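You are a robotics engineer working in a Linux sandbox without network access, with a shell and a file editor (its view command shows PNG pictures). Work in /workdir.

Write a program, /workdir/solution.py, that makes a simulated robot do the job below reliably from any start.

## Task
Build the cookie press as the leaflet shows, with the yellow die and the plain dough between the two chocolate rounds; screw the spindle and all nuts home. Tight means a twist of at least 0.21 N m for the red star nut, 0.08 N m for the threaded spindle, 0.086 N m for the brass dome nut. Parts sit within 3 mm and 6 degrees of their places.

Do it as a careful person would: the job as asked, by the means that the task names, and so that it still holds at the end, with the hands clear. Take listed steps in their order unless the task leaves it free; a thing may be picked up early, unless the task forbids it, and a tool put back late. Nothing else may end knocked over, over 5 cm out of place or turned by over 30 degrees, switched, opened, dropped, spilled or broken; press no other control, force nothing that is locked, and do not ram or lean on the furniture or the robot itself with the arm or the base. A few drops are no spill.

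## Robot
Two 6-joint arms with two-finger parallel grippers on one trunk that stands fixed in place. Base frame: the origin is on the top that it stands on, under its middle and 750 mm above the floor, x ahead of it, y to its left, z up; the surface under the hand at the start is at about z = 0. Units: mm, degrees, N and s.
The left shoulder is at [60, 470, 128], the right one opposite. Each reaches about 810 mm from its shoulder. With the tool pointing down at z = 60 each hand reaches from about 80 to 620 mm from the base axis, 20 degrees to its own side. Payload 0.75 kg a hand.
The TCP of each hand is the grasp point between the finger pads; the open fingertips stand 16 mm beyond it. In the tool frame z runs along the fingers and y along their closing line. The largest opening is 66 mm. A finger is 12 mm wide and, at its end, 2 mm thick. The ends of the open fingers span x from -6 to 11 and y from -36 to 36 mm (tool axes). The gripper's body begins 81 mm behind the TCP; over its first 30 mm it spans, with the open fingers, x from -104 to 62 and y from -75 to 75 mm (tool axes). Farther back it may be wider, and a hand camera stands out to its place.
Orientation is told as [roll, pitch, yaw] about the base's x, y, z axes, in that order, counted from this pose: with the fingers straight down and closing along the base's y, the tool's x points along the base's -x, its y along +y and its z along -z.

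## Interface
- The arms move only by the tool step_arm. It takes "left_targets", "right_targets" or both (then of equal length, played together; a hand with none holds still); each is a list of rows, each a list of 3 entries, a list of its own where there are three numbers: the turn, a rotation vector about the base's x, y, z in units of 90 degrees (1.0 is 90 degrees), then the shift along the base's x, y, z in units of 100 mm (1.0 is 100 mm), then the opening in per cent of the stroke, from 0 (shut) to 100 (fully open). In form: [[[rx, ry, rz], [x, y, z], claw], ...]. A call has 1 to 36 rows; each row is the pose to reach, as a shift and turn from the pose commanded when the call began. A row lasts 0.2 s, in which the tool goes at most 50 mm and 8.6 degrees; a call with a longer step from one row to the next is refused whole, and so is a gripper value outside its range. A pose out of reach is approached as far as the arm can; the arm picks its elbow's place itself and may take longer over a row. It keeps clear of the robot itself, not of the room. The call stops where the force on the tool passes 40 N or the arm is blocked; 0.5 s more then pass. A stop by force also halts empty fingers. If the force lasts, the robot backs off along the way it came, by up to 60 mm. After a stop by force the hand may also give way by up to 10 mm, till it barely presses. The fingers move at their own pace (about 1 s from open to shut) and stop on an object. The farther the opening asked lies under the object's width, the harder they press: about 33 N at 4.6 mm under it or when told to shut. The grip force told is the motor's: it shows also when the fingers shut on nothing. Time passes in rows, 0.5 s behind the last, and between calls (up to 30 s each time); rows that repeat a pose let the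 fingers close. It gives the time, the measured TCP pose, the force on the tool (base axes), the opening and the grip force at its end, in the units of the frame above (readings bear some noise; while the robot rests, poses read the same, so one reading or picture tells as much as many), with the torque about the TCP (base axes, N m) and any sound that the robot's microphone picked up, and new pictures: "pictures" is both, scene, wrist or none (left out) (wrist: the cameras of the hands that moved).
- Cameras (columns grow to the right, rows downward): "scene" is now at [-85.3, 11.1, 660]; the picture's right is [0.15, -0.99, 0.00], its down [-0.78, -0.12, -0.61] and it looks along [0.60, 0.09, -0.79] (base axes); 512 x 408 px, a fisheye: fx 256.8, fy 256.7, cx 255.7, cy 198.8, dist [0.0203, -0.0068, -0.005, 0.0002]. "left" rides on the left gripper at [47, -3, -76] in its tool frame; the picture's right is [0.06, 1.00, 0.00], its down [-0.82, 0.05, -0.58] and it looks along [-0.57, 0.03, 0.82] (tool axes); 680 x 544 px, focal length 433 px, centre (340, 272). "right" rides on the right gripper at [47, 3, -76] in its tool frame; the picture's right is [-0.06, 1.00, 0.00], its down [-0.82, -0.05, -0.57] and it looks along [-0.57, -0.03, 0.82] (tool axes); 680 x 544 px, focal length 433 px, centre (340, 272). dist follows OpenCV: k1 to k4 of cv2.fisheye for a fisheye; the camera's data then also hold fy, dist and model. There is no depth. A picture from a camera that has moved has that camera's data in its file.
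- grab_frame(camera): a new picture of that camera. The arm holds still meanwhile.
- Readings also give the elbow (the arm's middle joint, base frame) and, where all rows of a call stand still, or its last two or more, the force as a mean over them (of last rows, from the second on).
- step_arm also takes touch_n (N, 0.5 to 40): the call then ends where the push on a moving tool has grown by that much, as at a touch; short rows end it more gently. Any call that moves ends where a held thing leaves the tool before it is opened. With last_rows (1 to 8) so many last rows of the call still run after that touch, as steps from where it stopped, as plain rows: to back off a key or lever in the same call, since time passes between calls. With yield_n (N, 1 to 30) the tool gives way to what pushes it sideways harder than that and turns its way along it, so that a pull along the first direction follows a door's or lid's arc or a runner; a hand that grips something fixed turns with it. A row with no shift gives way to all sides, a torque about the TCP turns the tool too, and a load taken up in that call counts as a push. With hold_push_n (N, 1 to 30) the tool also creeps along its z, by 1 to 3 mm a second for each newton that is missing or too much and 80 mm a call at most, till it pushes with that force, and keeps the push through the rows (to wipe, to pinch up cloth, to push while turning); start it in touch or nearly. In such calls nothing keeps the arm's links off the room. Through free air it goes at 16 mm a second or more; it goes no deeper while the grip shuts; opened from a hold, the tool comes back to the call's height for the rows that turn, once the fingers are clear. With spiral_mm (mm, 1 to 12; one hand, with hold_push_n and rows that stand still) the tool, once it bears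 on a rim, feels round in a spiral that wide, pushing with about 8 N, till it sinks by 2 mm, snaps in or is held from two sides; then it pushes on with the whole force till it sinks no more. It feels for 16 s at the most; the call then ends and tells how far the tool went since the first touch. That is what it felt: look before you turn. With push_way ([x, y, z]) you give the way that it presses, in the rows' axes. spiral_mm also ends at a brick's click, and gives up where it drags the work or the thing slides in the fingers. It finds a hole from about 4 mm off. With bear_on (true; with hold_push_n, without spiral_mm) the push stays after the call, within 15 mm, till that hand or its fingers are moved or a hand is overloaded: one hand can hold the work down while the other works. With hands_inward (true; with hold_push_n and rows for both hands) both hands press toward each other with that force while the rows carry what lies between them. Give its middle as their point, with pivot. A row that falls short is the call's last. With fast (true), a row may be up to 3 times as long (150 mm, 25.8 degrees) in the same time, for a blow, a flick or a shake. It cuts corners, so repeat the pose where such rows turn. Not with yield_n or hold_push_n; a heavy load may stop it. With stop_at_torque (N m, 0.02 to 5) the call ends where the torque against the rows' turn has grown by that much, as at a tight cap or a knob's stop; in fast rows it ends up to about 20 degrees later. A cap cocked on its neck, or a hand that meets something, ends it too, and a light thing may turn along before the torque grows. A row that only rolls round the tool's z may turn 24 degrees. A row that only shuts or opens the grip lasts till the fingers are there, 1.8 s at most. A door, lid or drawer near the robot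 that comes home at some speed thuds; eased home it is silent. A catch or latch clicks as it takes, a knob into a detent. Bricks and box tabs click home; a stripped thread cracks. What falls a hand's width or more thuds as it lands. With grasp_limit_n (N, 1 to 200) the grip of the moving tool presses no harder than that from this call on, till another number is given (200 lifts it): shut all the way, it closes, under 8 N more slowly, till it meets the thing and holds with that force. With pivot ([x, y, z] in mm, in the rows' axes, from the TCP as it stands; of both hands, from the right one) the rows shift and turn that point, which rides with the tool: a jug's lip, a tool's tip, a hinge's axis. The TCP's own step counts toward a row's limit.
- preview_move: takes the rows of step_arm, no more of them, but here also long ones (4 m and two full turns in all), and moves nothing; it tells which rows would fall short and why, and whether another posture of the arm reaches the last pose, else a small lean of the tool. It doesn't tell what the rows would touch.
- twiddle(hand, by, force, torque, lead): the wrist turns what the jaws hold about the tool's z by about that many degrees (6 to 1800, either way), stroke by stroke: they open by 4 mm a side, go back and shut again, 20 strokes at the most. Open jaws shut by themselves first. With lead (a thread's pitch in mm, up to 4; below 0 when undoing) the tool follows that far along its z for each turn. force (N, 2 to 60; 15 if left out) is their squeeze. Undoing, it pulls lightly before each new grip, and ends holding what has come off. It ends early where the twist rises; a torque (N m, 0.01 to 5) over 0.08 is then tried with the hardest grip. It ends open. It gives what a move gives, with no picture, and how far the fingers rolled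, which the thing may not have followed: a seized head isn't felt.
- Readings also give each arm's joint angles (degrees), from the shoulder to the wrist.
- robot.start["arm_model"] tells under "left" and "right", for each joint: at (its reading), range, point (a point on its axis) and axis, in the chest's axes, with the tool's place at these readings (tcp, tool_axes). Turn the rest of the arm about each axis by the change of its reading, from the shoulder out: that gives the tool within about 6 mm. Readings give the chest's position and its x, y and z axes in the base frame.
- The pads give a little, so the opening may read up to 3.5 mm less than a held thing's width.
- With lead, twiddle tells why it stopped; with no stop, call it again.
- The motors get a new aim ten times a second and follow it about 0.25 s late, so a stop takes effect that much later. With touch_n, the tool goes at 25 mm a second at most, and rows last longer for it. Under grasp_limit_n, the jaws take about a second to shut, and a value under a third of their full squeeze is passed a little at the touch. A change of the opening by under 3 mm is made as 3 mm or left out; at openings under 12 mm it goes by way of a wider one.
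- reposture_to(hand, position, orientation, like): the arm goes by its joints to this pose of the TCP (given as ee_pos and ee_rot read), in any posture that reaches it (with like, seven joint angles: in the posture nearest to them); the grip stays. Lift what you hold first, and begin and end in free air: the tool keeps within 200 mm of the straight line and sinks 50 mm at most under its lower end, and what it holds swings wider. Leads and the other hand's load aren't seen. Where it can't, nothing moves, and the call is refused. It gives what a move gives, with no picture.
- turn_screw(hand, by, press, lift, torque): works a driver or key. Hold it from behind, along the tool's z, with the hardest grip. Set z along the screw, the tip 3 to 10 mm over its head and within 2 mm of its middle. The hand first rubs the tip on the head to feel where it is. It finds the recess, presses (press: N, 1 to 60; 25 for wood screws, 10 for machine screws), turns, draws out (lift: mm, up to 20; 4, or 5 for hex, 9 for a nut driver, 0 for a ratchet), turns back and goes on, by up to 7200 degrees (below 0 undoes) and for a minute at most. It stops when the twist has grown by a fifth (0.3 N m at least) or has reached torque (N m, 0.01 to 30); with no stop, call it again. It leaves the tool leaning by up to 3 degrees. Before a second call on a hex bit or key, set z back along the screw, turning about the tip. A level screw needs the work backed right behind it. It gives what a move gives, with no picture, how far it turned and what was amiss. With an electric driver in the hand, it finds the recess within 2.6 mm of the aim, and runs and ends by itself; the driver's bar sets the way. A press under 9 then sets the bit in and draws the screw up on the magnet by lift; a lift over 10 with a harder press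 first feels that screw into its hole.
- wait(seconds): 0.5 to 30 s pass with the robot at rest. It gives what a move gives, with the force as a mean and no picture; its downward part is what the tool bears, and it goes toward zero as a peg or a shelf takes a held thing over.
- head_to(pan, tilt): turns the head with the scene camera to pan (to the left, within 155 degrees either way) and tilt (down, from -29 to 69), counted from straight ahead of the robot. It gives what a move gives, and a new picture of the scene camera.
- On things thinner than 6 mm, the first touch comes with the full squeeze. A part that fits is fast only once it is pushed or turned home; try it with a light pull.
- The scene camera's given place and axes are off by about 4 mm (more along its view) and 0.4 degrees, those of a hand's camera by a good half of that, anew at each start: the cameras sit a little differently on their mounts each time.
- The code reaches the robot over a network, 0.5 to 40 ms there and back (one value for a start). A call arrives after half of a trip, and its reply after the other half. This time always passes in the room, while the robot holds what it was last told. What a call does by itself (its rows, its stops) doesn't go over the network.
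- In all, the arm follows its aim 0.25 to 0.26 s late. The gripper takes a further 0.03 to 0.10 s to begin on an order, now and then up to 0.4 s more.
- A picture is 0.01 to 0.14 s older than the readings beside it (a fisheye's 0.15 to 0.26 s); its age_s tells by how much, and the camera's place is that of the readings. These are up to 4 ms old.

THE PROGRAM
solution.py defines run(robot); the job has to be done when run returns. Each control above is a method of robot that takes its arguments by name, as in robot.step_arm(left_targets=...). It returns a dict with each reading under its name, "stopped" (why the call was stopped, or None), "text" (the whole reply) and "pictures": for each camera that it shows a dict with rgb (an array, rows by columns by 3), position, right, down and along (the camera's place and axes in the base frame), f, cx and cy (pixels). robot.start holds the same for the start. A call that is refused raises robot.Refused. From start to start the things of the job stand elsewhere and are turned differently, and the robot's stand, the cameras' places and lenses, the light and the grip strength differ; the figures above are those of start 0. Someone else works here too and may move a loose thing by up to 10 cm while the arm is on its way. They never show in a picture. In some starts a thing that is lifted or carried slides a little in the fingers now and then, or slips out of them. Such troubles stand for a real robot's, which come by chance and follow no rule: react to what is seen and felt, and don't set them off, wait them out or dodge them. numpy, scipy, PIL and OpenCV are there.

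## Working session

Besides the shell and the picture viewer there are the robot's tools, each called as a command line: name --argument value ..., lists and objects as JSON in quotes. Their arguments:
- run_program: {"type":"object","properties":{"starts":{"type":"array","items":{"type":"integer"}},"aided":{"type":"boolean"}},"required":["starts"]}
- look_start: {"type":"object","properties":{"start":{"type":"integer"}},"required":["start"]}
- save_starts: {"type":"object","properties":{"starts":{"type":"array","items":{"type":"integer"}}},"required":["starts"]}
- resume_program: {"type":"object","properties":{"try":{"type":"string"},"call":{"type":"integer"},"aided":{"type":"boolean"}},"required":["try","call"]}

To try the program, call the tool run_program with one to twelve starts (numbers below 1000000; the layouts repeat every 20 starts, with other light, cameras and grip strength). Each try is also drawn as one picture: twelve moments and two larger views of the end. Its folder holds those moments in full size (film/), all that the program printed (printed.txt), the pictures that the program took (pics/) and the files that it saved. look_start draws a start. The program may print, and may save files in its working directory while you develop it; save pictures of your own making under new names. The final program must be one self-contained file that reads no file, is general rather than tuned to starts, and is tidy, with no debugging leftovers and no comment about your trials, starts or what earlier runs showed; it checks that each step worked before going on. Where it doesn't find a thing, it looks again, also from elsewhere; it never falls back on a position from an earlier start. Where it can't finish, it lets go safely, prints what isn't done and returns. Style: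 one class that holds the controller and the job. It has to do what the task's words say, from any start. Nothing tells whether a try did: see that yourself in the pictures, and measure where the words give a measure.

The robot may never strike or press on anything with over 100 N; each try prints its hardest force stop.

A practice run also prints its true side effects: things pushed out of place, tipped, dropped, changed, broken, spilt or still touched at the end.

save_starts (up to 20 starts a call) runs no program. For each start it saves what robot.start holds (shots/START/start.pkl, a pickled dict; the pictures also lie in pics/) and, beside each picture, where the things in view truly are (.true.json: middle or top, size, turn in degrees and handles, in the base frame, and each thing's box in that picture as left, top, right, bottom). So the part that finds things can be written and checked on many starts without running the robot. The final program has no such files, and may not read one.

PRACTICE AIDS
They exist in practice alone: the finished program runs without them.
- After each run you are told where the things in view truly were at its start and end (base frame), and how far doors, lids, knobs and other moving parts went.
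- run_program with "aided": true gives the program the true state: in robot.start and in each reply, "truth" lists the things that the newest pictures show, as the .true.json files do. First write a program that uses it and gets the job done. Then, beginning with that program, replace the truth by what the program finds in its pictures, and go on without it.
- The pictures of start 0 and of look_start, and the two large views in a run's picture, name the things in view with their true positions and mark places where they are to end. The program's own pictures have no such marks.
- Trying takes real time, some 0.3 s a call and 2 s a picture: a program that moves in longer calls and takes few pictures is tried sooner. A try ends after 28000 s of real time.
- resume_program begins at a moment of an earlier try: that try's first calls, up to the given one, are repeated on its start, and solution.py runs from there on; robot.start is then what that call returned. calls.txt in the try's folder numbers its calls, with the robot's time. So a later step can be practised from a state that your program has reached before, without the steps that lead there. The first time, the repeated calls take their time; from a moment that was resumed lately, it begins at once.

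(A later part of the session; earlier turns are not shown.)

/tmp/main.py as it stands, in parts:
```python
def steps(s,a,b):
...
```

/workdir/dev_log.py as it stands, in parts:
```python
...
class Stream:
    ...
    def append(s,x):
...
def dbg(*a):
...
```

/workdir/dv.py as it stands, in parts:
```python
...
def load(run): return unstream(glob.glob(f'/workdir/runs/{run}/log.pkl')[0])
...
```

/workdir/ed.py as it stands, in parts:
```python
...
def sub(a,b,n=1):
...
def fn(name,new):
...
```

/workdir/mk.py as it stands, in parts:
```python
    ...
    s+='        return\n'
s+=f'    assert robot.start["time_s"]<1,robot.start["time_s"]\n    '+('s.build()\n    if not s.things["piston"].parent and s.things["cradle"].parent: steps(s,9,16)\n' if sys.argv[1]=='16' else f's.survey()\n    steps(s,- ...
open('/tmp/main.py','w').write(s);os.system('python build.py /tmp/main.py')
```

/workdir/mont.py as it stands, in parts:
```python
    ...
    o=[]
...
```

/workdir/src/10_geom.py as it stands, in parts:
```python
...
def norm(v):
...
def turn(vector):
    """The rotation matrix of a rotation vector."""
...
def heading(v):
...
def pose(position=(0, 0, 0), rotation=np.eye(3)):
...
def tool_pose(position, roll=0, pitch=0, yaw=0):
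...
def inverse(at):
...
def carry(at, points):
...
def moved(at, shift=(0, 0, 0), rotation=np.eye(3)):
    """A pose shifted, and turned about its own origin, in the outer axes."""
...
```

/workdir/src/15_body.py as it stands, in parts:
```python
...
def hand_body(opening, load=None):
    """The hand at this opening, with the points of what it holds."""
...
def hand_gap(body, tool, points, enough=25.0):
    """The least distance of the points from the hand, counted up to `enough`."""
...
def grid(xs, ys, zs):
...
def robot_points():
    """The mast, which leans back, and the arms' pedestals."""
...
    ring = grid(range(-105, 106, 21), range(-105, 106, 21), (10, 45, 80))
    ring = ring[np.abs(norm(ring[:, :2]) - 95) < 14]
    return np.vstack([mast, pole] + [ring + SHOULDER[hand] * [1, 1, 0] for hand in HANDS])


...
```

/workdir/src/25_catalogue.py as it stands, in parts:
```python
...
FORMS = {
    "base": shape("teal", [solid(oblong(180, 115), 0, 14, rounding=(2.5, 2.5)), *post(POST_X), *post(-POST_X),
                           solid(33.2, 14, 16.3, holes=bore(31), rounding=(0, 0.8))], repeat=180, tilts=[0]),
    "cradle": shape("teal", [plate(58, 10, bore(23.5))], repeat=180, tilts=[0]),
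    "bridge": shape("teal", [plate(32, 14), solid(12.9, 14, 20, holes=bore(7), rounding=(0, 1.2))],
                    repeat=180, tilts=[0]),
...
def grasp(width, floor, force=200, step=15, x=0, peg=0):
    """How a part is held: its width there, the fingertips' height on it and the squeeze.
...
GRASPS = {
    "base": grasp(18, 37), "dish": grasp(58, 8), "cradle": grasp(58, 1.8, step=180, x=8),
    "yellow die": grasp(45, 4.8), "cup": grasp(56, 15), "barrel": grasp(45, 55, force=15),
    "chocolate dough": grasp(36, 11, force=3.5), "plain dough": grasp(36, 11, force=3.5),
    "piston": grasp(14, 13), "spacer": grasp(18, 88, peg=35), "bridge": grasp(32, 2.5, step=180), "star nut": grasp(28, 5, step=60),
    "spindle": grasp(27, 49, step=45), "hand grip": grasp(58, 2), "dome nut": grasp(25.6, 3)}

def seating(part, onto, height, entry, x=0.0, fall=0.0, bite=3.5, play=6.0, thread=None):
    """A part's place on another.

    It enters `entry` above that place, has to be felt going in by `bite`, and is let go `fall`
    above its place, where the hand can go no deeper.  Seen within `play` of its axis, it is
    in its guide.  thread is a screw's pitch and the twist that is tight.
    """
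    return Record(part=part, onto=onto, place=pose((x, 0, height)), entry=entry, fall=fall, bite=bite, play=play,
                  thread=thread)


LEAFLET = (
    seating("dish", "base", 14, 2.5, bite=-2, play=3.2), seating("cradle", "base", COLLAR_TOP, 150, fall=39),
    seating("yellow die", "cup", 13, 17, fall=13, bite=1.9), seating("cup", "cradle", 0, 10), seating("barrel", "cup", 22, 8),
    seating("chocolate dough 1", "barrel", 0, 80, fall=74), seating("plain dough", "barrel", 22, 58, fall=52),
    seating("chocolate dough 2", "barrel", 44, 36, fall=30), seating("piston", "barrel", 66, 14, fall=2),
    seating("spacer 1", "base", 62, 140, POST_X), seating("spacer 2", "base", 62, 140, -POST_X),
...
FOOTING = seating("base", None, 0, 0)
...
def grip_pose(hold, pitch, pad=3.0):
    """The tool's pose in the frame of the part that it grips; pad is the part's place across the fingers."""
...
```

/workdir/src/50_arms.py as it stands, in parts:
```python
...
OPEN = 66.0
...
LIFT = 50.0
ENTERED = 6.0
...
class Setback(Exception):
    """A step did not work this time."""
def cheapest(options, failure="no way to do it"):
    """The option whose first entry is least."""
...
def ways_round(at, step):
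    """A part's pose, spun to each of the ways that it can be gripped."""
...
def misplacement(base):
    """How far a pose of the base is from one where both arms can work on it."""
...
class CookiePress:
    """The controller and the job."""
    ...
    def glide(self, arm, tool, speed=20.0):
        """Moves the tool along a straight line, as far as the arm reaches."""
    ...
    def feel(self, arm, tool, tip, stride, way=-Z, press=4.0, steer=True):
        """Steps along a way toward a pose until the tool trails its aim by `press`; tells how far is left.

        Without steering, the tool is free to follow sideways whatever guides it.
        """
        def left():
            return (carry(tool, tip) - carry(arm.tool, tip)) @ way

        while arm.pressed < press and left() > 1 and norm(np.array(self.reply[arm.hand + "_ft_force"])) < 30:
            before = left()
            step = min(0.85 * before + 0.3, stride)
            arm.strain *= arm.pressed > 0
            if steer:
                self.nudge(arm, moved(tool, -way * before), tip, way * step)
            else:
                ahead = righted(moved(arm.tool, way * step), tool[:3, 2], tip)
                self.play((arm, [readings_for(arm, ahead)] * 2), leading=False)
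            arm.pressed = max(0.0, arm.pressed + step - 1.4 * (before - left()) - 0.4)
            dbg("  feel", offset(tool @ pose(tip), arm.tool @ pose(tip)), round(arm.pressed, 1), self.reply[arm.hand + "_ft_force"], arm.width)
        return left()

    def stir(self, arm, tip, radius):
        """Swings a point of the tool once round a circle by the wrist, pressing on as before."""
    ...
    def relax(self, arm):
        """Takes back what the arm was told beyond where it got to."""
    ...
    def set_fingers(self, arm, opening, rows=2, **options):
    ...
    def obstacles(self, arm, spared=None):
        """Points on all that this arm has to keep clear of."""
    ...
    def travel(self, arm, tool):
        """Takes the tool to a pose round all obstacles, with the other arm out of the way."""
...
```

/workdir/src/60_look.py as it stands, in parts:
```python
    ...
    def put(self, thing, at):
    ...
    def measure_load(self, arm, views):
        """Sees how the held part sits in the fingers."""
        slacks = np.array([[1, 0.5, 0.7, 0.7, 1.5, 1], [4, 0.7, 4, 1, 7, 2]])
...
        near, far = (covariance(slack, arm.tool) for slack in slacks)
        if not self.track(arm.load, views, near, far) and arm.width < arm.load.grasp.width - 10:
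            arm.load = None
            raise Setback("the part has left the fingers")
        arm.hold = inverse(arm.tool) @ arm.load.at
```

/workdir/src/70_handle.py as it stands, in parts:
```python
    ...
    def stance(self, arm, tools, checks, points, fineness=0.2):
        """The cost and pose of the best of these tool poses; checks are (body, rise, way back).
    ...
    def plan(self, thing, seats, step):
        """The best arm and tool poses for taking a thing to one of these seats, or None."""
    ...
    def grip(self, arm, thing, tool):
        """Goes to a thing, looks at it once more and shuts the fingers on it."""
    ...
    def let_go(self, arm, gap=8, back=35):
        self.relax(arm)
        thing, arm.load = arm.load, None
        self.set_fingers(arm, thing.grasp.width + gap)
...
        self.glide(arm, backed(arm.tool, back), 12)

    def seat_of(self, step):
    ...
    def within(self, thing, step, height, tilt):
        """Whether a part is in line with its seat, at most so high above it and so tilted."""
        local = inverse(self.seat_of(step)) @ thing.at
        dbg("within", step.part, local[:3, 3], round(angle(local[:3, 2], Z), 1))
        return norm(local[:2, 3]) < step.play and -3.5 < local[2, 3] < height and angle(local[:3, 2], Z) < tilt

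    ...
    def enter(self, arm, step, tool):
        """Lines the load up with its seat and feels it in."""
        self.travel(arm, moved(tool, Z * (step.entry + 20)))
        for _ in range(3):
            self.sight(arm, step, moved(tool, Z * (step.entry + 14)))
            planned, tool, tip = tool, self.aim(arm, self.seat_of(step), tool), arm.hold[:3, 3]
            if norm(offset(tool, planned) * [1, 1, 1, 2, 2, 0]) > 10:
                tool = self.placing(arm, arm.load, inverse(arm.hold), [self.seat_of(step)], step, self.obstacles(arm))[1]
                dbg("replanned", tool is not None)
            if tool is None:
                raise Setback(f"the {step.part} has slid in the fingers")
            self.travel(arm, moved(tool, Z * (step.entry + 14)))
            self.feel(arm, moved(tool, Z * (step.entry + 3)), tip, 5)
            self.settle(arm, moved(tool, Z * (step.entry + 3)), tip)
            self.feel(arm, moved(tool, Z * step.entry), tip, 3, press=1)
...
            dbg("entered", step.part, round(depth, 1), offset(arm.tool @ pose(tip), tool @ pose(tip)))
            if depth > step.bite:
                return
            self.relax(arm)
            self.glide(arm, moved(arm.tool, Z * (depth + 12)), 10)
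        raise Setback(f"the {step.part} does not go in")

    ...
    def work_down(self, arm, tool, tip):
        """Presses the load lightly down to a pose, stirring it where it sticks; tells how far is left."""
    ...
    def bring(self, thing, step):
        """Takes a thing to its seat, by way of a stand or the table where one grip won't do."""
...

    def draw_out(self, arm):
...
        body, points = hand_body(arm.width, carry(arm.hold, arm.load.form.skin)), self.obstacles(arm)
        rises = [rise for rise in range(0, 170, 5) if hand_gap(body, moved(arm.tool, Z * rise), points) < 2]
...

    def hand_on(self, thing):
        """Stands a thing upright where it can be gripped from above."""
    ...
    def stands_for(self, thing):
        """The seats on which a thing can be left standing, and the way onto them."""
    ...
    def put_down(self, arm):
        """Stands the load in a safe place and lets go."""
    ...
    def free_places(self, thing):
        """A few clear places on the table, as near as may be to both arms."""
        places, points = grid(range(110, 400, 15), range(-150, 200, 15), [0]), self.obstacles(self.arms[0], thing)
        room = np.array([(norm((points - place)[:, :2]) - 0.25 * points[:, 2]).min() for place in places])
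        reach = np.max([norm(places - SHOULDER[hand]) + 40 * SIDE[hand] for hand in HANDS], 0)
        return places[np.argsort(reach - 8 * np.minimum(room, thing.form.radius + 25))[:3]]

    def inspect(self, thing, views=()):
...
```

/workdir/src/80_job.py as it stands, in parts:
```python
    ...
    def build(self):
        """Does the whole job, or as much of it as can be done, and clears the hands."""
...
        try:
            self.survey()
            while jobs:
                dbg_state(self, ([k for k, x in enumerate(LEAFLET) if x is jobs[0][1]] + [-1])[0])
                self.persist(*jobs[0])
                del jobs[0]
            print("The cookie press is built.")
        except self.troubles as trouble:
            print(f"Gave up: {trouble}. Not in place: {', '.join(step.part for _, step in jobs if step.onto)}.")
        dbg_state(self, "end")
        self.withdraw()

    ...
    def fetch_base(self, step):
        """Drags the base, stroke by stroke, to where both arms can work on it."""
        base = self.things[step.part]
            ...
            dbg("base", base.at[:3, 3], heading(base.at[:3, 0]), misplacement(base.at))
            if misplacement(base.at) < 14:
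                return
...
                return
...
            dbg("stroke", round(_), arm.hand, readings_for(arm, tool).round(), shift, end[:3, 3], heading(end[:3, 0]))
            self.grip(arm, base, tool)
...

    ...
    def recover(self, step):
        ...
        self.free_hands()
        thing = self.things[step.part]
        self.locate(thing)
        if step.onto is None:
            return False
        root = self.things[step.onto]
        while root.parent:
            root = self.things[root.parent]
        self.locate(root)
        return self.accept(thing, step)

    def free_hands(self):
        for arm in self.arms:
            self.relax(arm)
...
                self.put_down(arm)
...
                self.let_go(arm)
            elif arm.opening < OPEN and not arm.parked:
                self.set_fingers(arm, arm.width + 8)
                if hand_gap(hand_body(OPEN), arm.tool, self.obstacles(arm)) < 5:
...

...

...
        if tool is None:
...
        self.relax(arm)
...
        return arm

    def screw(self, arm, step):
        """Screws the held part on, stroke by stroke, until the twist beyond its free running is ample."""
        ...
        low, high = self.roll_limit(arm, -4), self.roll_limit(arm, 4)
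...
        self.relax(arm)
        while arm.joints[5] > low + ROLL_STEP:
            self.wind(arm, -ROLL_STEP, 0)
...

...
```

View /workdir/v/a.png

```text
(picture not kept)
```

```bash
cd /workdir; cat > /tmp/e.py <<'E'
from ed import *
sub('''    mast = grid((-40, 0, 45), (-42, -21, 0, 21, 42), range(0, 61, 15))
    pole = grid((-10, 22), (-20, 0, 20), range(60, 520, 18))
''','''    mast = grid((-40, 0, 42), (-42, -21, 0, 21, 42), range(0, 76, 15))
    pole = grid((20, 52), (-20, 0, 20), range(75, 520, 18))
    pole[:, 0] -= pole[:, 2] / 3
''')
sub('"""The mast and the arms\' pedestals."""','"""The mast, which leans back, and the arms\' pedestals."""')
sub('"yellow die": grasp(45, 3.5)','"yellow die": grasp(45, 4.8)')
sub('grasp(36, 8, force=3.5)','grasp(36, 11, force=3.5)',2)
sub('fall=14.5, bite=1)','fall=13, bite=1.9)')
sub('''            depth = ENTERED - self.work_down(arm, moved(tool, Z * (step.entry - ENTERED)), tip)
''','''            depth = min(ENTERED, step.entry - step.fall)
            depth -= self.work_down(arm, moved(tool, Z * (step.entry - depth)), tip)
''')
sub('''        if arm.load.grasp.soft:  # a squashed outline tells little of depth and tilt
            slacks *= [1, 1, 0.2, 0.1, 0.03, 0.1]''','''        if arm.load.grasp.soft:  # a squashed outline tells only the place across the fingers
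            slacks *= [1, 0.01, 0.1, 0.03, 0.02, 0.1]''')
sub('''        self.set_fingers(arm, thing.grasp.width + gap)
''','''        self.set_fingers(arm, thing.grasp.width + gap)
        if arm.width < arm.opening - 3:  # the fingertips are wedged in a bore
            dbg("WEDGED", arm.width)
            self.set_fingers(arm, arm.width - 3)
''')
sub('bite=3.5, thread=None):','bite=3.5, play=6.0, thread=None):')
sub('bite=bite, thread=thread)','bite=bite, play=play,\n                  thread=thread)')
sub("where the hand can go no deeper.  thread is","where the hand can go no deeper.  Seen within `play` of its axis, it is\n    in its guide.  thread is")
sub('2.5, bite=-2)','2.5, bite=-2, play=3.2)')
sub('norm(local[:2, 3]) < 3.5 and -3.5','norm(local[:2, 3]) < step.play and -3.5')
sub('0.97 * step - (before - left()) - 0.4)','step - 1.4 * (before - left()) - 0.4)')
sub('''            if misplacement(base.at) < 14:
                return
            _, arm, tool, shift, end = cheapest(self.strokes(base), "the base cannot be dragged")
''','''            if misplacement(base.at) < 14:
                return
            strokes = [stroke for stroke in self.strokes(base) if misplacement(stroke[-1]) < misplacement(base.at) - 6]
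            if not strokes and misplacement(base.at) < 50:
                return
            _, arm, tool, shift, end = cheapest(strokes, "the base cannot be dragged")
''')
sub('''        jobs = [(self.fetch_base, FOOTING)] + [(self.fit_part, step) for step in LEAFLET]
''','''        jobs = [(self.fit_part, step) for step in LEAFLET]
        for index in (1, 0):  # the dish may lie in the base's way until it is fitted
            jobs.insert(index, (self.fetch_base, FOOTING))
''')
sub('''', '.join(step.part for _, step in jobs)''','''', '.join(step.part for _, step in jobs if step.onto)''')
fn('draw_out','''
    def draw_out(self, arm):
        """Raises the load straight up until it is clear of all else; tells whether it came."""
        body, points = hand_body(arm.width, carry(arm.hold, arm.load.form.skin)), self.obstacles(arm)
        rises = [rise for rise in range(0, 170, 5) if hand_gap(body, moved(arm.tool, Z * rise), points) < 2]
        return not rises or self.feel(arm, moved(arm.tool, Z * (max(rises) + 12)), arm.hold[:3, 3], 5, Z, press=6) < 5
''')
sub('''            if arm.load:
                self.draw_out(arm)
                self.put_down(arm)
''','''            if arm.load and self.draw_out(arm):
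                self.put_down(arm)
            elif arm.load:
                self.let_go(arm)
''')
sub('''        self.relax(arm)
        while arm.joints[5] > low''','''        if high - low < 150:
            raise Setback(f"there is no room to turn the {thing.name}")
        self.relax(arm)
        while arm.joints[5] > low''')
sub('''        thing = self.things[step.part]
        arm = self.bring(thing, step)
        if step.thread:
            self.screw(arm, step)
        self.let_go(arm)
''','''        thing = self.things[step.part]
        if step.fall and self.within(thing, step, step.fall, 30):
            arm = self.coax(thing, step)
        else:
            arm = self.bring(thing, step)
            if step.thread:
                self.screw(arm, step)
            self.let_go(arm)
''')
sub('''    def screw(self''','''    def coax(self, thing, step):
        """Rubs the shut fingertips on the high side of a part that has stuck on its way down."""
        top = thing.form.skin[thing.form.skin[:, 2] > thing.form.height - 0.5]
        top = top[np.abs(norm(top[:, :2]) - min(thing.form.radius, 30)) < 2]
        spot = max(carry(thing.at, top * [0.85, 0.85, 1]), key=lambda point: point[2])
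        tools = [tool_pose(spot, 0, pitch, yaw) @ pose(-Z * 16) for pitch in (0, -20, -40) for yaw in range(0, 360, 15)]
        checks = [(hand_body(0), rise, 0) for rise in (0, 30)]
        _, tool, arm = cheapest((*self.stance(arm, tools, checks, self.obstacles(arm, thing)), arm) for arm in self.arms)
        if tool is None:
            raise Setback(f"the {thing.name} is stuck out of reach")
        arm.opening = 0
        self.travel(arm, moved(tool, Z * 30))
        self.feel(arm, moved(tool, -Z * 4), Z * 16, 4, press=2)
        for radius in (3, 5):
            self.stir(arm, Z * 16, radius)
        self.relax(arm)
        self.glide(arm, moved(tool, Z * 30), 10)
        return arm

    def screw(self''')
E
./py /tmp/e.py
python - <<'E'
s=open('/workdir/mk.py').read()
s=s.replace("'s.build()\\n' if sys.argv[1]=='16'","'s.build()\\n    if not s.things[\"piston\"].parent and s.things[\"cradle\"].parent: steps(s,9,16)\\n' if sys.argv[1]=='16'")
open('/workdir/mk.py','w').write(s)
E
sed -i 's/dbg_state(self, len(LEAFLET) - len(jobs))/dbg_state(self, LEAFLET.index(jobs[0][1]) if jobs[0][1].onto else -1)/' src/80_job.py
sed -i 's/LEAFLET.index(jobs\[0\]\[1\]) if jobs\[0\]\[1\].onto else -1/([k for k, x in enumerate(LEAFLET) if x is jobs[0][1]] + [-1])[0]/' src/80_job.py
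python mk.py 16; python lint.py; cat exp/feas.py
```

```text
never used restore
never used os
# planning feasibility on detected layouts, no robot
import dv
from dv import *
R=pickle.load(open('/tmp/det.pkl','rb'))
def world(n):
    if os.path.exists(f'/tmp/w{n}.pkl'): return pickle.load(open(f'/tmp/w{n}.pkl','rb'))
    V,P,T=cal(n);F=[robot_points(),leaflet_points(P,np.random.default_rng(0))]
    for colour,height in (("board or mat",10),("cloth",30),("cloth",50)):
        p=coloured_points(V,colour,height)
        for o in R[n]:
            f=FORMS[o[0]]
            if f.colour!='teal' and lowest(f,o[6])<height-5: p=p[norm((p-middle_of(f,o[6]))[:,:2])>f.radius+height/4]
        F.append(p)
    pickle.dump(F,open(f'/tmp/w{n}.pkl','wb'));return F
def work(a):
    n,x,y,w=(list(map(int,str(a).split(',')))+[150,60,0])[:4]
    dv.dbg=lambda *a:0
    s=CookiePress(Record(start=pickle.load(open(f'shots/{n}/start.pkl','rb'))));s.fixtures=np.vstack(world(n));out=[]
    for o in R[n]:
        k=o[0];names=[x.part for x in LEAFLET if x.part.startswith(k) and x.part not in s.things] or [k];at=o[6].copy();at[2,3]-=wrap(lowest(FORMS[k],at),10)*(angle(at[:3,2],Z)<2)
        s.things[names[0]]=Record(name=names[0],form=FORMS[k],grasp=GRASPS.get(k),at=at,parent=None)
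    b=s.things['base'];t=time.time();out.append('-')
    b.at=pose((x,y,0),turn(Z*w))
    def d(p): return 'NONE' if not p else '%s%d'%(p.arm.hand[0],round(np.degrees(np.arctan2(-p.grip[0,2],-p.grip[2,2]))))
    for st in LEAFLET:
        th=s.things[st.part];p=s.plan(th,[s.seat_of(st)],st);txt=''
        if not p:
            st2,seats=(STAND,[s.seat_of(STAND)]) if st.part=='spindle' else (seating(th.name,None,0,0),[pose(x) for x in s.free_places(th)])
            q=s.plan(th,seats,st2);txt=d(q)+'>'
            if q: s.put(th,q.place@inverse(q.grip));p=s.plan(th,[s.seat_of(st)],st)
        out.append(txt+d(p));s.put(th,s.seat_of(st));th.parent=st.onto
    return out+['%.0fs'%(time.time()-t)]
from multiprocessing import Pool
N=sys.argv[1:] or NS;O=Pool(2).map(work,N,1);print(N)
for k,row in zip(['base']+[s.part for s in LEAFLET]+['t'],zip(*O)): print('%-12s'%k[:12],*['%-10s'%x for x in row])
```

```bash
cd /workdir; sed -i "s/Record(start=pickle/Record(Refused=KeyError,start=pickle/" exp/feas.py; time ./py exp/feas.py 1,167,44,26 2,168,53,12 4,165,56,90 5,161,79,19 7,162,60,0 8,145,56,132 9,180,60,45 14,165,68,160 15,185,56,70 16,165,45,110
```

```text
multiprocessing.pool.RemoteTraceback: 
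"""
Traceback (most recent call last):
  File "/workdir/exp/feas.py", line 19, in work
    for o in R[n]:
             ~^^^
KeyError: 1
"""

The above exception was the direct cause of the following exception:

Traceback (most recent call last):
  File "/workdir/exp/feas.py", line 34, in <module>
    N=sys.argv[1:] or NS;O=Pool(2).map(work,N,1);print(N)
                           ~~~~~~~~~~~^^^^^^^^^^
KeyError: 1

real	0m21.114s
user	0m36.240s
sys	0m0.226s
```

```bash
cd /workdir; cat >> dv.py <<'E'
def state(run,k):
    s=CookiePress(Record(Refused=KeyError,start=pickle.load(open('/workdir/shots/7/start.pkl','rb'))))
    s.__dict__.update(pickle.load(open(f'/workdir/runs/{run}/state{k}.pkl','rb')))
    for n,t in s.things.items(): k=n.rstrip(' 12');t.form=FORMS[k];t.grasp=GRASPS.get(k);t.tight=False
    for a in s.arms: a.load=a.load and s.things[a.load]
    f=s.fixtures;s.fixtures=np.vstack([robot_points(),f[f[:,0]>160]])
    return s
E
cat > exp/feas.py <<'E'
# planning feasibility from saved states: run[:state[,x,y,yaw]]
import dv
from dv import *
def work(a):
    run,k=(a+':0').split(':')[:2];k,*w=map(int,k.split(','))
    dv.dbg=lambda *a:0
    s=state(run,k);b=s.things['base'];t=time.time()
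    if w: s.put(b,pose((w[0],w[1],0),turn(Z*w[2])))
    out=['%d,%d,%d'%(*b.at[:2,3],heading(b.at[:3,0])%180)]+['-']*k
    def d(p): return 'NONE' if not p else '%s%d'%(p.arm.hand[0],round(np.degrees(np.arctan2(-p.grip[0,2],-p.grip[2,2]))))
    for st in LEAFLET[max(k,0):]:
        th=s.things[st.part];p=s.plan(th,[s.seat_of(st)],st);txt=''
        if not p:
            q=s.plan(th,*s.stands_for(th));txt=d(q)+'>'
            if q: s.put(th,q.place@inverse(q.grip));p=s.plan(th,[s.seat_of(st)],st)
        out.append(txt+d(p));s.put(th,s.seat_of(st));th.parent=st.onto
    return out+['%.0fs'%(time.time()-t)]
from multiprocessing import Pool
N=sys.argv[1:];O=Pool(2).map(work,N,1);print(N)
for k,row in zip(['base']+[s.part for s in LEAFLET]+['t'],zip(*O)): print('%-12s'%k[:12],*['%-10s'%x for x in row])
E
time ./py exp/feas.py 023_start0 023_start1 023_start2 023_start3 023_start5:-1,161,79,19 023_start7 012_start6 012_start8 012_start9
```

```text
['023_start0', '023_start1', '023_start2', '023_start3', '023_start5:-1,161,79,19', '023_start7', '012_start6', '012_start8', '012_start9']
base         164,58,178 167,43,25  169,57,12  145,56,131 161,79,18  162,55,174 154,64,170 162,51,143 168,67,165
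dish         r0         r0         r0         r0         l0         r0         r0         r0         r0        
cradle       l0         l0         l0         l0         l0         l0         l0         l0         l0        
yellow die   r-10       r-10       r-10       r-10       r-10       r-10       r10        r-10       r-10      
cup          r-10       r-10       r-10       r-10       l0         r-10       r-10       r-10       r-10      
barrel       r-20       r-10       r-20       r-10       l-20       r-20       r-20       r-10       r-20      
chocolate do r-20       r-20       r-20       r-20       r-20       r-20       r-20       r-20       r-20      
plain dough  r-20       r-20       r-20       r-20       r-20       r-20       r-20       r-20       r-20      
chocolate do r-20       r-20       r-20       r-20       l-20       r-20       r-20       r-20       r-20      
piston       r-20       r-20       r-30       r-20       r-20       r-20       r-20       r-20       r-30      
spacer 1     l-10       l-10       l-10       l0         l0         l0         l0         l0         l0        
spacer 2     l-10       l-10       l-10       l-20       l0         l-10       l-10       l-20       l-10      
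bridge       l0         l0         l0         l0         l0         l0         l0         l0         l0        
star nut 1   l0         l0         l0         l0         l0         l0         l0         l0         l0        
star nut 2   l0         l0         l0         l0         l0         l0         l0         l0         l0        
spindle      l-50>l0    l-40>l0    l20>l0     l30>l0     l50>l0     l0         l50>l0     l-80>l0    l30>l0    
hand grip    l-10       l-10       l-10       l-10       l-10       l-10       l-10       l-10       l-10      
dome nut     r-20>l0    r-20>l0    r-20>l0    r-10>l0    r0>NONE    r-20>l0    r-20>l0    r-10>l0    r-20>l0   
t            20s        20s        18s        20s        19s        19s        19s        18s        17s       
real	1m33.306s
user	2m43.609s
sys	0m0.132s
```

```bash
cd /workdir; cat > /tmp/e.py <<'E'
from ed import *
sub('''        return places[np.argsort(reach - 8 * np.minimum(room, thing.form.radius + 25))[:3]]
''','''        places = places[np.argsort(reach - 8 * np.minimum(room, thing.form.radius + 25))[:40]]
        checks, grip = [(hand_body(OPEN), rise, 0) for rise in (0, LIFT)], grip_pose(thing.grasp, 0)
        return sorted(places, key=lambda place: sum(
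            min(9, self.stance(arm, [at @ grip for at in ways_round(pose(place), 45)], checks, points)[0])
            for arm in self.arms))[:3]
''')
E
./py /tmp/e.py; ./py exp/feas.py 023_start5:-1,161,79,19 023_start3 | tail -3; python mk.py 16; python lint.py
```

```text
hand grip    l-10       l-10      
dome nut     r0>NONE    r-10>l0   
t            19s        21s       
never used os
never used restore
```

run_program --starts '[7,0,1,2,3,5,4,9]' --aided true

```text
start 7: the program ran to its end; ended at 1189 s after 690 calls; force stops 0; side effects: none; picture: runs/025_start7/film.png
truly, at the start (base frame, mm): cookie press base middle [266.0, 104.0, 101.0], turned 117.0 degrees; drip dish middle [250.0, -73.0, 18.0], turned -87.0 degrees; cradle plate middle [265.0, 392.0, 15.0], turned -90.0 degrees; brass die cup middle [328.0, -69.0, 25.0], turned -87.0 degrees; yellow flower die middle [257.0, -217.0, 15.0], turned -87.0 degrees; clear press barrel middle [410.0, -36.0, 50.0], turned 133.0 degrees; chocolate dough round middle [331.0, -141.0, 21.0], turned -87.0 degrees; plain dough round middle [335.0, -213.0, 21.0], turned -87.0 degrees; chocolate dough round middle [338.0, -285.0, 21.0], turned -87.0 degrees; white piston middle [425.0, -139.0, 23.0], turned 15.0 degrees; spacer tube middle [430.0, 450.0, 65.0], turned -90.0 degrees; spacer tube middle [430.0, 395.0, 65.0], turned -90.0 degrees; press bridge middle [343.0, 392.0, 20.0], turned -90.0 degrees; black hand grip middle [420.0, 267.0, 16.0], turned -90.0 degrees; red star nut middle [260.0, 263.0, 19.0], turned -90.0 degrees; red star nut middle [322.0, 263.0, 19.0], turned -90.0 degrees
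truly, at the end (base frame, mm): cookie press base middle [162.0, 54.0, 101.0], turned 176.0 degrees; drip dish middle [161.0, 55.0, 22.0], turned -96.0 degrees; cradle plate middle [162.0, 55.0, 57.0], turned -4.0 degrees; brass die cup middle [162.0, 55.0, 67.0], turned -121.0 degrees; clear press barrel middle [161.0, 56.0, 114.0], turned 174.0 degrees; chocolate dough round middle [160.0, 57.0, 85.0], turned -54.0 degrees; plain dough round middle [162.0, 56.0, 107.0], turned -43.0 degrees; spacer tube middle [98.0, 58.0, 117.0], turned -167.0 degrees; spacer tube middle [226.0, 49.0, 117.0], turned -133.0 degrees; press bridge middle [162.0, 54.0, 182.0], turned -5.0 degrees; black hand grip middle [420.0, 267.0, 16.0], turned -90.0 degrees; red star nut middle [260.0, 263.0, 19.0], turned -90.0 degrees; red star nut middle [98.0, 59.0, 202.0], turned -146.0 degrees; threaded spindle middle [430.0, 330.0, 53.0], turned -90.0 degrees; brass dome nut middle [430.0, -267.0, 21.0], turned -49.0 degrees; green tea towel middle [288.0, -459.0, 21.0], its own corners [[374.0, -562.0, 7.0], [255.0, -477.0, 1.0], [186.0, -376.0, 35.0], [401.0, -497.0, 18.0]], 19% lying open
    ^^^^^^^^^^^^^^^^^^^^^^^^^^^^^^^^^^^^^^^^^
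RuntimeError: step takes too long

start 0: the program ran to its end; ended at 709 s after 345 calls; force stops 0; side effects: none; picture: runs/025_start0/film.png
truly, at the start (base frame, mm): cookie press base middle [383.0, 96.0, 101.0], turned -152.0 degrees; drip dish middle [311.0, -70.0, 18.0], turned -90.0 degrees; cradle plate middle [307.0, 380.0, 15.0], turned 87.0 degrees; brass die cup middle [389.0, -71.0, 25.0], turned -90.0 degrees; yellow flower die middle [310.0, -214.0, 15.0], turned -90.0 degrees; clear press barrel middle [466.0, -147.0, 50.0], turned -128.0 degrees; chocolate dough round middle [376.0, -156.0, 21.0], turned -68.0 degrees; plain dough round middle [388.0, -215.0, 21.0], turned -90.0 degrees; chocolate dough round middle [387.0, -287.0, 21.0], turned -90.0 degrees; white piston middle [441.0, -218.0, 23.0], turned 93.0 degrees; spacer tube middle [480.0, 450.0, 65.0], turned -90.0 degrees; spacer tube middle [480.0, 395.0, 65.0], turned -90.0 degrees; press bridge middle [393.0, 392.0, 20.0], turned -90.0 degrees; black hand grip middle [470.0, 267.0, 16.0], turned -90.0 degrees; red star nut middle [310.0, 263.0, 19.0], turned -90.0 degrees; red star nut middle [404.0, 257.0, 19.0], turned -146.0 degrees
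truly, at the end (base frame, mm): cookie press base middle [167.0, 58.0, 101.0], turned -178.0 degrees; drip dish middle [168.0, 60.0, 22.0], turned -89.0 degrees; cradle plate middle [167.0, 58.0, 57.0], turned 2.0 degrees; brass die cup middle [362.0, -53.0, 25.0], turned -59.0 degrees; yellow flower die middle [361.0, -52.0, 28.0], turned -79.0 degrees; clear press barrel middle [472.0, -68.0, 32.0], turned -107.0 degrees; chocolate dough round middle [376.0, -156.0, 21.0], turned -68.0 degrees; plain dough round middle [388.0, -215.0, 21.0], turned -90.0 degrees; chocolate dough round middle [387.0, -287.0, 21.0], turned -90.0 degrees; white piston middle [441.0, -218.0, 23.0], turned 93.0 degrees; spacer tube middle [480.0, 450.0, 65.0], turned -90.0 degrees; spacer tube middle [480.0, 395.0, 65.0], turned -90.0 degrees; press bridge middle [393.0, 392.0, 20.0], turned -90.0 degrees; black hand grip middle [470.0, 267.0, 16.0], turned -90.0 degrees; red star nut middle [310.0, 263.0, 19.0], turned -90.0 degrees; red star nut middle [404.0, 257.0, 19.0], turned -146.0 degrees
    ^^^^^^^^^^^^^^^^^^^^^^^^^^^^^^^^^^^^^^^^^
RuntimeError: step takes too long

start 1: the program ran to its end; ended at 1340 s after 772 calls; force stops 0; side effects: none; picture: runs/025_start1/film.png
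truly, at the start (base frame, mm): cookie press base middle [418.0, 47.0, 101.0], turned -101.0 degrees; drip dish middle [317.0, -117.0, 18.0], turned -90.0 degrees; cradle plate middle [307.0, 366.0, 15.0], turned 85.0 degrees; brass die cup middle [468.0, -196.0, 25.0], turned 168.0 degrees; yellow flower die middle [317.0, -261.0, 15.0], turned -90.0 degrees; clear press barrel middle [473.0, -117.0, 50.0], turned -90.0 degrees; chocolate dough round middle [395.0, -189.0, 21.0], turned -90.0 degrees; plain dough round middle [376.0, -258.0, 21.0], turned 110.0 degrees; chocolate dough round middle [395.0, -333.0, 21.0], turned -90.0 degrees; white piston middle [473.0, -261.0, 23.0], turned -90.0 degrees; spacer tube middle [480.0, 400.0, 65.0], turned -90.0 degrees; spacer tube middle [480.0, 345.0, 65.0], turned -90.0 degrees; press bridge middle [393.0, 342.0, 20.0], turned -90.0 degrees; black hand grip middle [419.0, 484.0, 6.0], turned 83.0 degrees; red star nut middle [329.0, 219.0, 19.0], turned 54.0 degrees; red star nut middle [442.0, 365.0, 19.0], turned -87.0 degrees
truly, at the end (base frame, mm): cookie press base middle [177.0, 40.0, 101.0], turned 1.0 degrees; cradle plate middle [178.0, 39.0, 57.0], turned -179.0 degrees; brass die cup middle [178.0, 40.0, 67.0], turned 154.0 degrees; spacer tube middle [113.0, 39.0, 117.0], turned -145.0 degrees; press bridge middle [178.0, 39.0, 182.0], turned 1.0 degrees; black hand grip middle [419.0, 484.0, 6.0], turned 83.0 degrees; red star nut middle [329.0, 219.0, 19.0], turned 54.0 degrees; red star nut middle [113.0, 39.0, 202.0], turned -149.0 degrees; threaded spindle middle [378.0, 223.0, 22.0], turned -179.0 degrees; brass dome nut middle [452.0, -341.0, 21.0], turned 154.0 degrees; blue bar die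 middle [317.0, -333.0, 15.0], turned -90.0 degrees; green tea towel middle [339.0, -509.0, 21.0], its own corners [[424.0, -612.0, 7.0], [305.0, -527.0, 1.0], [237.0, -426.0, 35.0], [451.0, -547.0, 18.0]], 19% lying open; press parts board middle [395.0, 305.0, 17.0], turned -90.0 degrees; red star die middle [317.0, -189.0, 15.0], turned -90.0 degrees; green pastry board middle [395.0, -225.0, 5.0], turned -90.0 degrees; yellow t-shirt middle [464.0, 622.0, 32.0], its own corners (two of the hem, then the upper outer ends) [[459.0, 701.0, 1.0], [468.0, 629.0, 1.0], [366.0, 573.0, 1.0], [541.0, 677.0, 1.0]], the middle of its top edge [442.0, 538.0, 5.0], 20% lying open
    ^^^^^^^^^^^^^^^^^^^^^^^^^^^^^^^^^^^^^^^^^
RuntimeError: step takes too long

start 2: the program ran to its end; ended at 343 s after 170 calls; force stops 6, the hardest at 63 N; side effects: none; picture: runs/025_start2/film.png
truly, at the start (base frame, mm): cookie press base middle [337.0, 51.0, 101.0], turned -12.0 degrees; drip dish middle [317.0, -117.0, 18.0], turned -90.0 degrees; cradle plate middle [292.0, 382.0, 15.0], turned 84.0 degrees; brass die cup middle [394.0, -91.0, 25.0], turned 92.0 degrees; yellow flower die middle [307.0, -260.0, 15.0], turned -168.0 degrees; clear press barrel middle [473.0, -117.0, 50.0], turned -90.0 degrees; chocolate dough round middle [395.0, -189.0, 21.0], turned -90.0 degrees; plain dough round middle [411.0, -279.0, 21.0], turned -113.0 degrees; chocolate dough round middle [395.0, -333.0, 21.0], turned -90.0 degrees; white piston middle [523.0, -210.0, 19.0], turned -64.0 degrees; spacer tube middle [480.0, 400.0, 65.0], turned -90.0 degrees; spacer tube middle [480.0, 345.0, 65.0], turned -90.0 degrees; press bridge middle [389.0, 393.0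, 20.0], turned 79.0 degrees; black hand grip middle [462.0, 194.0, 16.0], turned 151.0 degrees; red star nut middle [310.0, 213.0, 19.0], turned -90.0 degrees; red star nut middle [470.0, 443.0, 11.0], turned 85.0 degrees
truly, at the end (base frame, mm): cookie press base middle [161.0, 44.0, 101.0], turned 33.0 degrees; drip dish middle [161.0, 45.0, 22.0], turned -76.0 degrees; cradle plate middle [160.0, 44.0, 57.0], turned 33.0 degrees; brass die cup middle [394.0, -91.0, 25.0], turned 92.0 degrees; yellow flower die middle [307.0, -260.0, 15.0], turned -168.0 degrees; clear press barrel middle [473.0, -117.0, 50.0], turned -90.0 degrees; chocolate dough round middle [395.0, -189.0, 21.0], turned -90.0 degrees; plain dough round middle [411.0, -279.0, 21.0], turned -113.0 degrees; chocolate dough round middle [395.0, -333.0, 21.0], turned -90.0 degrees; white piston middle [523.0, -210.0, 19.0], turned -64.0 degrees; spacer tube middle [480.0, 400.0, 65.0], turned -90.0 degrees; spacer tube middle [480.0, 345.0, 65.0], turned -90.0 degrees; press bridge middle [389.0, 393.0, 20.0], turned 79.0 degrees; black hand grip middle [462.0, 194.0, 16.0], turned 151.0 degrees; red star nut middle [310.0, 213.0, 19.0], turned -90.0 degrees; red star nut middle [470.0, 443.0, 11.0], turned 85.0 degrees
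Gave up: stopped in row 4 (left hand): the force on the tool passed its limit at 63 N (the readings are from after the stop); the commanded pose is now the measured one. Not in place: cradle, yellow die, cup, barrel, chocolate dough 1, plain dough, chocolate dough 2, piston, spacer 1, spacer 2, bridge, star nut 1, star nut 2, spindle, hand grip, dome nut.

start 3: the program ran to its end; ended at 1151 s after 660 calls; force stops 0; side effects: none; picture: runs/025_start3/film.png
truly, at the start (base frame, mm): cookie press base middle [395.0, 88.0, 101.0], turned 94.0 degrees; drip dish middle [267.0, -67.0, 18.0], turned -90.0 degrees; cradle plate middle [245.0, 389.0, 15.0], turned -85.0 degrees; brass die cup middle [345.0, -67.0, 25.0], turned -90.0 degrees; yellow flower die middle [267.0, -211.0, 15.0], turned -90.0 degrees; clear press barrel middle [421.0, -119.0, 50.0], turned 112.0 degrees; chocolate dough round middle [345.0, -139.0, 21.0], turned -90.0 degrees; plain dough round middle [362.0, -226.0, 21.0], turned 25.0 degrees; chocolate dough round middle [345.0, -283.0, 21.0], turned -90.0 degrees; white piston middle [454.0, -207.0, 23.0], turned -69.0 degrees; spacer tube middle [405.0, 460.0, 65.0], turned -85.0 degrees; spacer tube middle [409.0, 405.0, 65.0], turned -85.0 degrees; press bridge middle [323.0, 395.0, 20.0], turned -85.0 degrees; black hand grip middle [410.0, 277.0, 16.0], turned -85.0 degrees; red star nut middle [250.0, 260.0, 19.0], turned -85.0 degrees; red star nut middle [312.0, 265.0, 19.0], turned -85.0 degrees
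truly, at the end (base frame, mm): cookie press base middle [142.0, 60.0, 101.0], turned 132.0 degrees; drip dish middle [142.0, 61.0, 22.0], turned -43.0 degrees; cradle plate middle [142.0, 61.0, 57.0], turned -48.0 degrees; brass die cup middle [142.0, 62.0, 67.0], turned -44.0 degrees; clear press barrel middle [143.0, 61.0, 114.0], turned 164.0 degrees; white piston middle [142.0, 61.0, 153.0], turned -23.0 degrees; spacer tube middle [182.0, 167.0, 55.0], turned -151.0 degrees; spacer tube middle [99.0, 108.0, 117.0], turned -145.0 degrees; press bridge middle [323.0, 395.0, 20.0], turned -85.0 degrees; black hand grip middle [410.0, 277.0, 16.0], turned -85.0 degrees; red star nut middle [250.0, 260.0, 19.0], turned -85.0 degrees; red star nut middle [312.0, 265.0, 19.0], turned -85.0 degrees; threaded spindle middle [376.0, 355.0, 22.0], turned 4.0 degrees; brass dome nut middle [423.0, -283.0, 21.0], turned -90.0 degrees; green tea towel middle [288.0, -459.0, 21.0], its own corners [[374.0, -562.0, 7.0], [255.0, -477.0, 1.0], [186.0, -376.0, 35.0], [401.0, -497.0, 18.0]], 19% lying open; press parts board middle [328.0, 359.0, 17.0], turned -85.0 degrees
Gave up: the base is no longer there. Not in place: spacer 2, bridge, star nut 1, star nut 2, spindle, hand grip, dome nut.

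start 5: the program ran to its end; ended at 1441 s after 824 calls; force stops 0; side effects: none; picture: runs/025_start5/film.png
truly, at the start (base frame, mm): cookie press base middle [395.0, 142.0, 101.0], turned -91.0 degrees; drip dish middle [238.0, 9.0, 18.0], turned 180.0 degrees; cradle plate middle [242.0, 525.0, 14.0], turned 127.0 degrees; brass die cup middle [345.0, -17.0, 25.0], turned -90.0 degrees; yellow flower die middle [267.0, -161.0, 15.0], turned -90.0 degrees; clear press barrel middle [423.0, -17.0, 50.0], turned -90.0 degrees; chocolate dough round middle [345.0, -89.0, 21.0], turned -90.0 degrees; plain dough round middle [360.0, -152.0, 21.0], turned 89.0 degrees; chocolate dough round middle [354.0, -221.0, 21.0], turned 83.0 degrees; white piston middle [426.0, -112.0, 23.0], turned -83.0 degrees; spacer tube middle [430.0, 500.0, 65.0], turned -90.0 degrees; spacer tube middle [430.0, 445.0, 65.0], turned -90.0 degrees; press bridge middle [343.0, 442.0, 20.0], turned -90.0 degrees; black hand grip middle [420.0, 317.0, 16.0], turned -90.0 degrees; red star nut middle [258.0, 333.0, 19.0], turned -173.0 degrees; red star nut middle [320.0, 329.0, 19.0], turned 132.0 degrees
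truly, at the end (base frame, mm): cookie press base middle [172.0, 64.0, 101.0], turned 15.0 degrees; cradle plate middle [173.0, 63.0, 57.0], turned -165.0 degrees; brass die cup middle [174.0, 62.0, 67.0], turned -59.0 degrees; spacer tube middle [110.0, 47.0, 117.0], turned -175.0 degrees; press bridge middle [172.0, 63.0, 182.0], turned -165.0 degrees; black hand grip middle [420.0, 317.0, 16.0], turned -90.0 degrees; red star nut middle [258.0, 333.0, 19.0], turned -173.0 degrees; red star nut middle [234.0, 80.0, 202.0], turned 105.0 degrees; threaded spindle middle [289.0, 400.0, 22.0], turned 178.0 degrees; brass dome nut middle [409.0, -164.0, 21.0], turned 168.0 degrees; yellow t-shirt middle [414.0, 722.0, 32.0], its own corners (two of the hem, then the upper outer ends) [[409.0, 801.0, 1.0], [418.0, 729.0, 1.0], [316.0, 673.0, 1.0], [491.0, 777.0, 1.0]], the middle of its top edge [392.0, 638.0, 5.0], 20% lying open; press parts board middle [345.0, 405.0, 17.0], turned -90.0 degrees; green tea towel middle [289.0, -409.0, 21.0], its own corners [[374.0, -512.0, 7.0], [255.0, -427.0, 1.0], [187.0, -326.0, 35.0], [401.0, -447.0, 18.0]], 19% lying open; blue bar die middle [269.0, -235.0, 15.0], turned -90.0 degrees; green pastry board middle [346.0, -127.0, 5.0], turned -90.0 degrees; red star die middle [268.0, -91.0, 15.0], turned -90.0 degrees
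    ^^^^^^^^^^^^^^^^^^^^^^^^^^^^^^^^^^^^^^^^^
RuntimeError: step takes too long

start 4: the program ran to its end; ended at 1756 s after 1200 calls; force stops 0; side effects: none; picture: runs/025_start4/film.png
truly, at the start (base frame, mm): cookie press base middle [293.0, 198.0, 101.0], turned -179.0 degrees; drip dish middle [267.0, -17.0, 18.0], turned -90.0 degrees; cradle plate middle [265.0, 442.0, 15.0], turned -90.0 degrees; brass die cup middle [345.0, -17.0, 25.0], turned -90.0 degrees; yellow flower die middle [267.0, -161.0, 15.0], turned -90.0 degrees; clear press barrel middle [423.0, -17.0, 50.0], turned -90.0 degrees; chocolate dough round middle [345.0, -89.0, 21.0], turned -90.0 degrees; plain dough round middle [345.0, -161.0, 21.0], turned -90.0 degrees; chocolate dough round middle [345.0, -233.0, 21.0], turned -90.0 degrees; white piston middle [422.0, -204.0, 23.0], turned -179.0 degrees; spacer tube middle [430.0, 500.0, 65.0], turned -90.0 degrees; spacer tube middle [430.0, 445.0, 65.0], turned -90.0 degrees; press bridge middle [343.0, 442.0, 20.0], turned -90.0 degrees; black hand grip middle [420.0, 317.0, 16.0], turned -90.0 degrees; red star nut middle [351.0, 569.0, 9.0], turned -177.0 degrees; red star nut middle [438.0, 542.0, 11.0], turned -149.0 degrees
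truly, at the end (base frame, mm): cookie press base middle [168.0, 59.0, 101.0], turned -155.0 degrees; drip dish middle [168.0, 58.0, 22.0], turned -160.0 degrees; cradle plate middle [169.0, 59.0, 57.0], turned -155.0 degrees; brass die cup middle [169.0, 58.0, 67.0], turned -178.0 degrees; yellow flower die middle [169.0, 58.0, 69.0], turned -151.0 degrees; clear press barrel middle [169.0, 57.0, 114.0], turned -34.0 degrees; chocolate dough round middle [169.0, 56.0, 85.0], turned -114.0 degrees; plain dough round middle [168.0, 56.0, 107.0], turned -55.0 degrees; chocolate dough round middle [168.0, 57.0, 129.0], turned -46.0 degrees; white piston middle [169.0, 57.0, 153.0], turned -145.0 degrees; spacer tube middle [110.0, 32.0, 117.0], turned -175.0 degrees; spacer tube middle [227.0, 86.0, 117.0], turned -156.0 degrees; press bridge middle [169.0, 59.0, 182.0], turned -155.0 degrees; black hand grip middle [419.0, 314.0, 16.0], turned -91.0 degrees; red star nut middle [227.0, 86.0, 194.0], turned -135.0 degrees; red star nut middle [110.0, 32.0, 194.0], turned 146.0 degrees
Gave up: the spindle cannot be gripped. Not in place: spindle, hand grip, dome nut.

start 9: the program ran to its end; ended at 1130 s after 663 calls; force stops 0; side effects: none; picture: runs/025_start9/film.png
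truly, at the start (base frame, mm): cookie press base middle [355.0, 6.0, 101.0], turned 9.0 degrees; drip dish middle [314.0, -144.0, 18.0], turned -120.0 degrees; cradle plate middle [315.0, 292.0, 15.0], turned -90.0 degrees; brass die cup middle [395.0, -167.0, 25.0], turned -90.0 degrees; yellow flower die middle [317.0, -311.0, 15.0], turned -90.0 degrees; clear press barrel middle [478.0, -196.0, 50.0], turned 166.0 degrees; chocolate dough round middle [378.0, -241.0, 21.0], turned -117.0 degrees; plain dough round middle [395.0, -311.0, 21.0], turned -90.0 degrees; chocolate dough round middle [395.0, -383.0, 21.0], turned -90.0 degrees; white piston middle [518.0, -322.0, 20.0], turned -143.0 degrees; spacer tube middle [480.0, 350.0, 65.0], turned -90.0 degrees; spacer tube middle [480.0, 295.0, 65.0], turned -90.0 degrees; press bridge middle [393.0, 292.0, 20.0], turned -90.0 degrees; black hand grip middle [470.0, 167.0, 16.0], turned -90.0 degrees; red star nut middle [310.0, 163.0, 19.0], turned -90.0 degrees; red star nut middle [383.0, 175.0, 19.0], turned -34.0 degrees
truly, at the end (base frame, mm): cookie press base middle [172.0, 53.0, 101.0], turned -31.0 degrees; cradle plate middle [172.0, 54.0, 57.0], turned -31.0 degrees; brass die cup middle [172.0, 54.0, 67.0], turned -4.0 degrees; clear press barrel middle [172.0, 54.0, 114.0], turned -166.0 degrees; white piston middle [172.0, 53.0, 153.0], turned -85.0 degrees; spacer tube middle [117.0, 86.0, 117.0], turned -150.0 degrees; spacer tube middle [292.0, 88.0, 55.0], turned -127.0 degrees; press bridge middle [393.0, 292.0, 20.0], turned -90.0 degrees; black hand grip middle [470.0, 167.0, 16.0], turned -90.0 degrees; red star nut middle [310.0, 163.0, 19.0], turned -90.0 degrees; red star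 nut middle [383.0, 175.0, 19.0], turned -34.0 degrees; threaded spindle middle [426.0, 419.0, 12.0], turned 84.0 degrees; brass dome nut middle [473.0, -383.0, 21.0], turned -90.0 degrees; blue bar die middle [317.0, -383.0, 15.0], turned -90.0 degrees; green tea towel middle [339.0, -559.0, 21.0], its own corners [[424.0, -662.0, 7.0], [305.0, -577.0, 1.0], [237.0, -476.0, 35.0], [452.0, -597.0, 18.0]], 19% lying open; red star die middle [317.0, -239.0, 15.0], turned -90.0 degrees
Gave up: the base is no longer there. Not in place: spacer 2, bridge, star nut 1, star nut 2, spindle, hand grip, dome nut.
```

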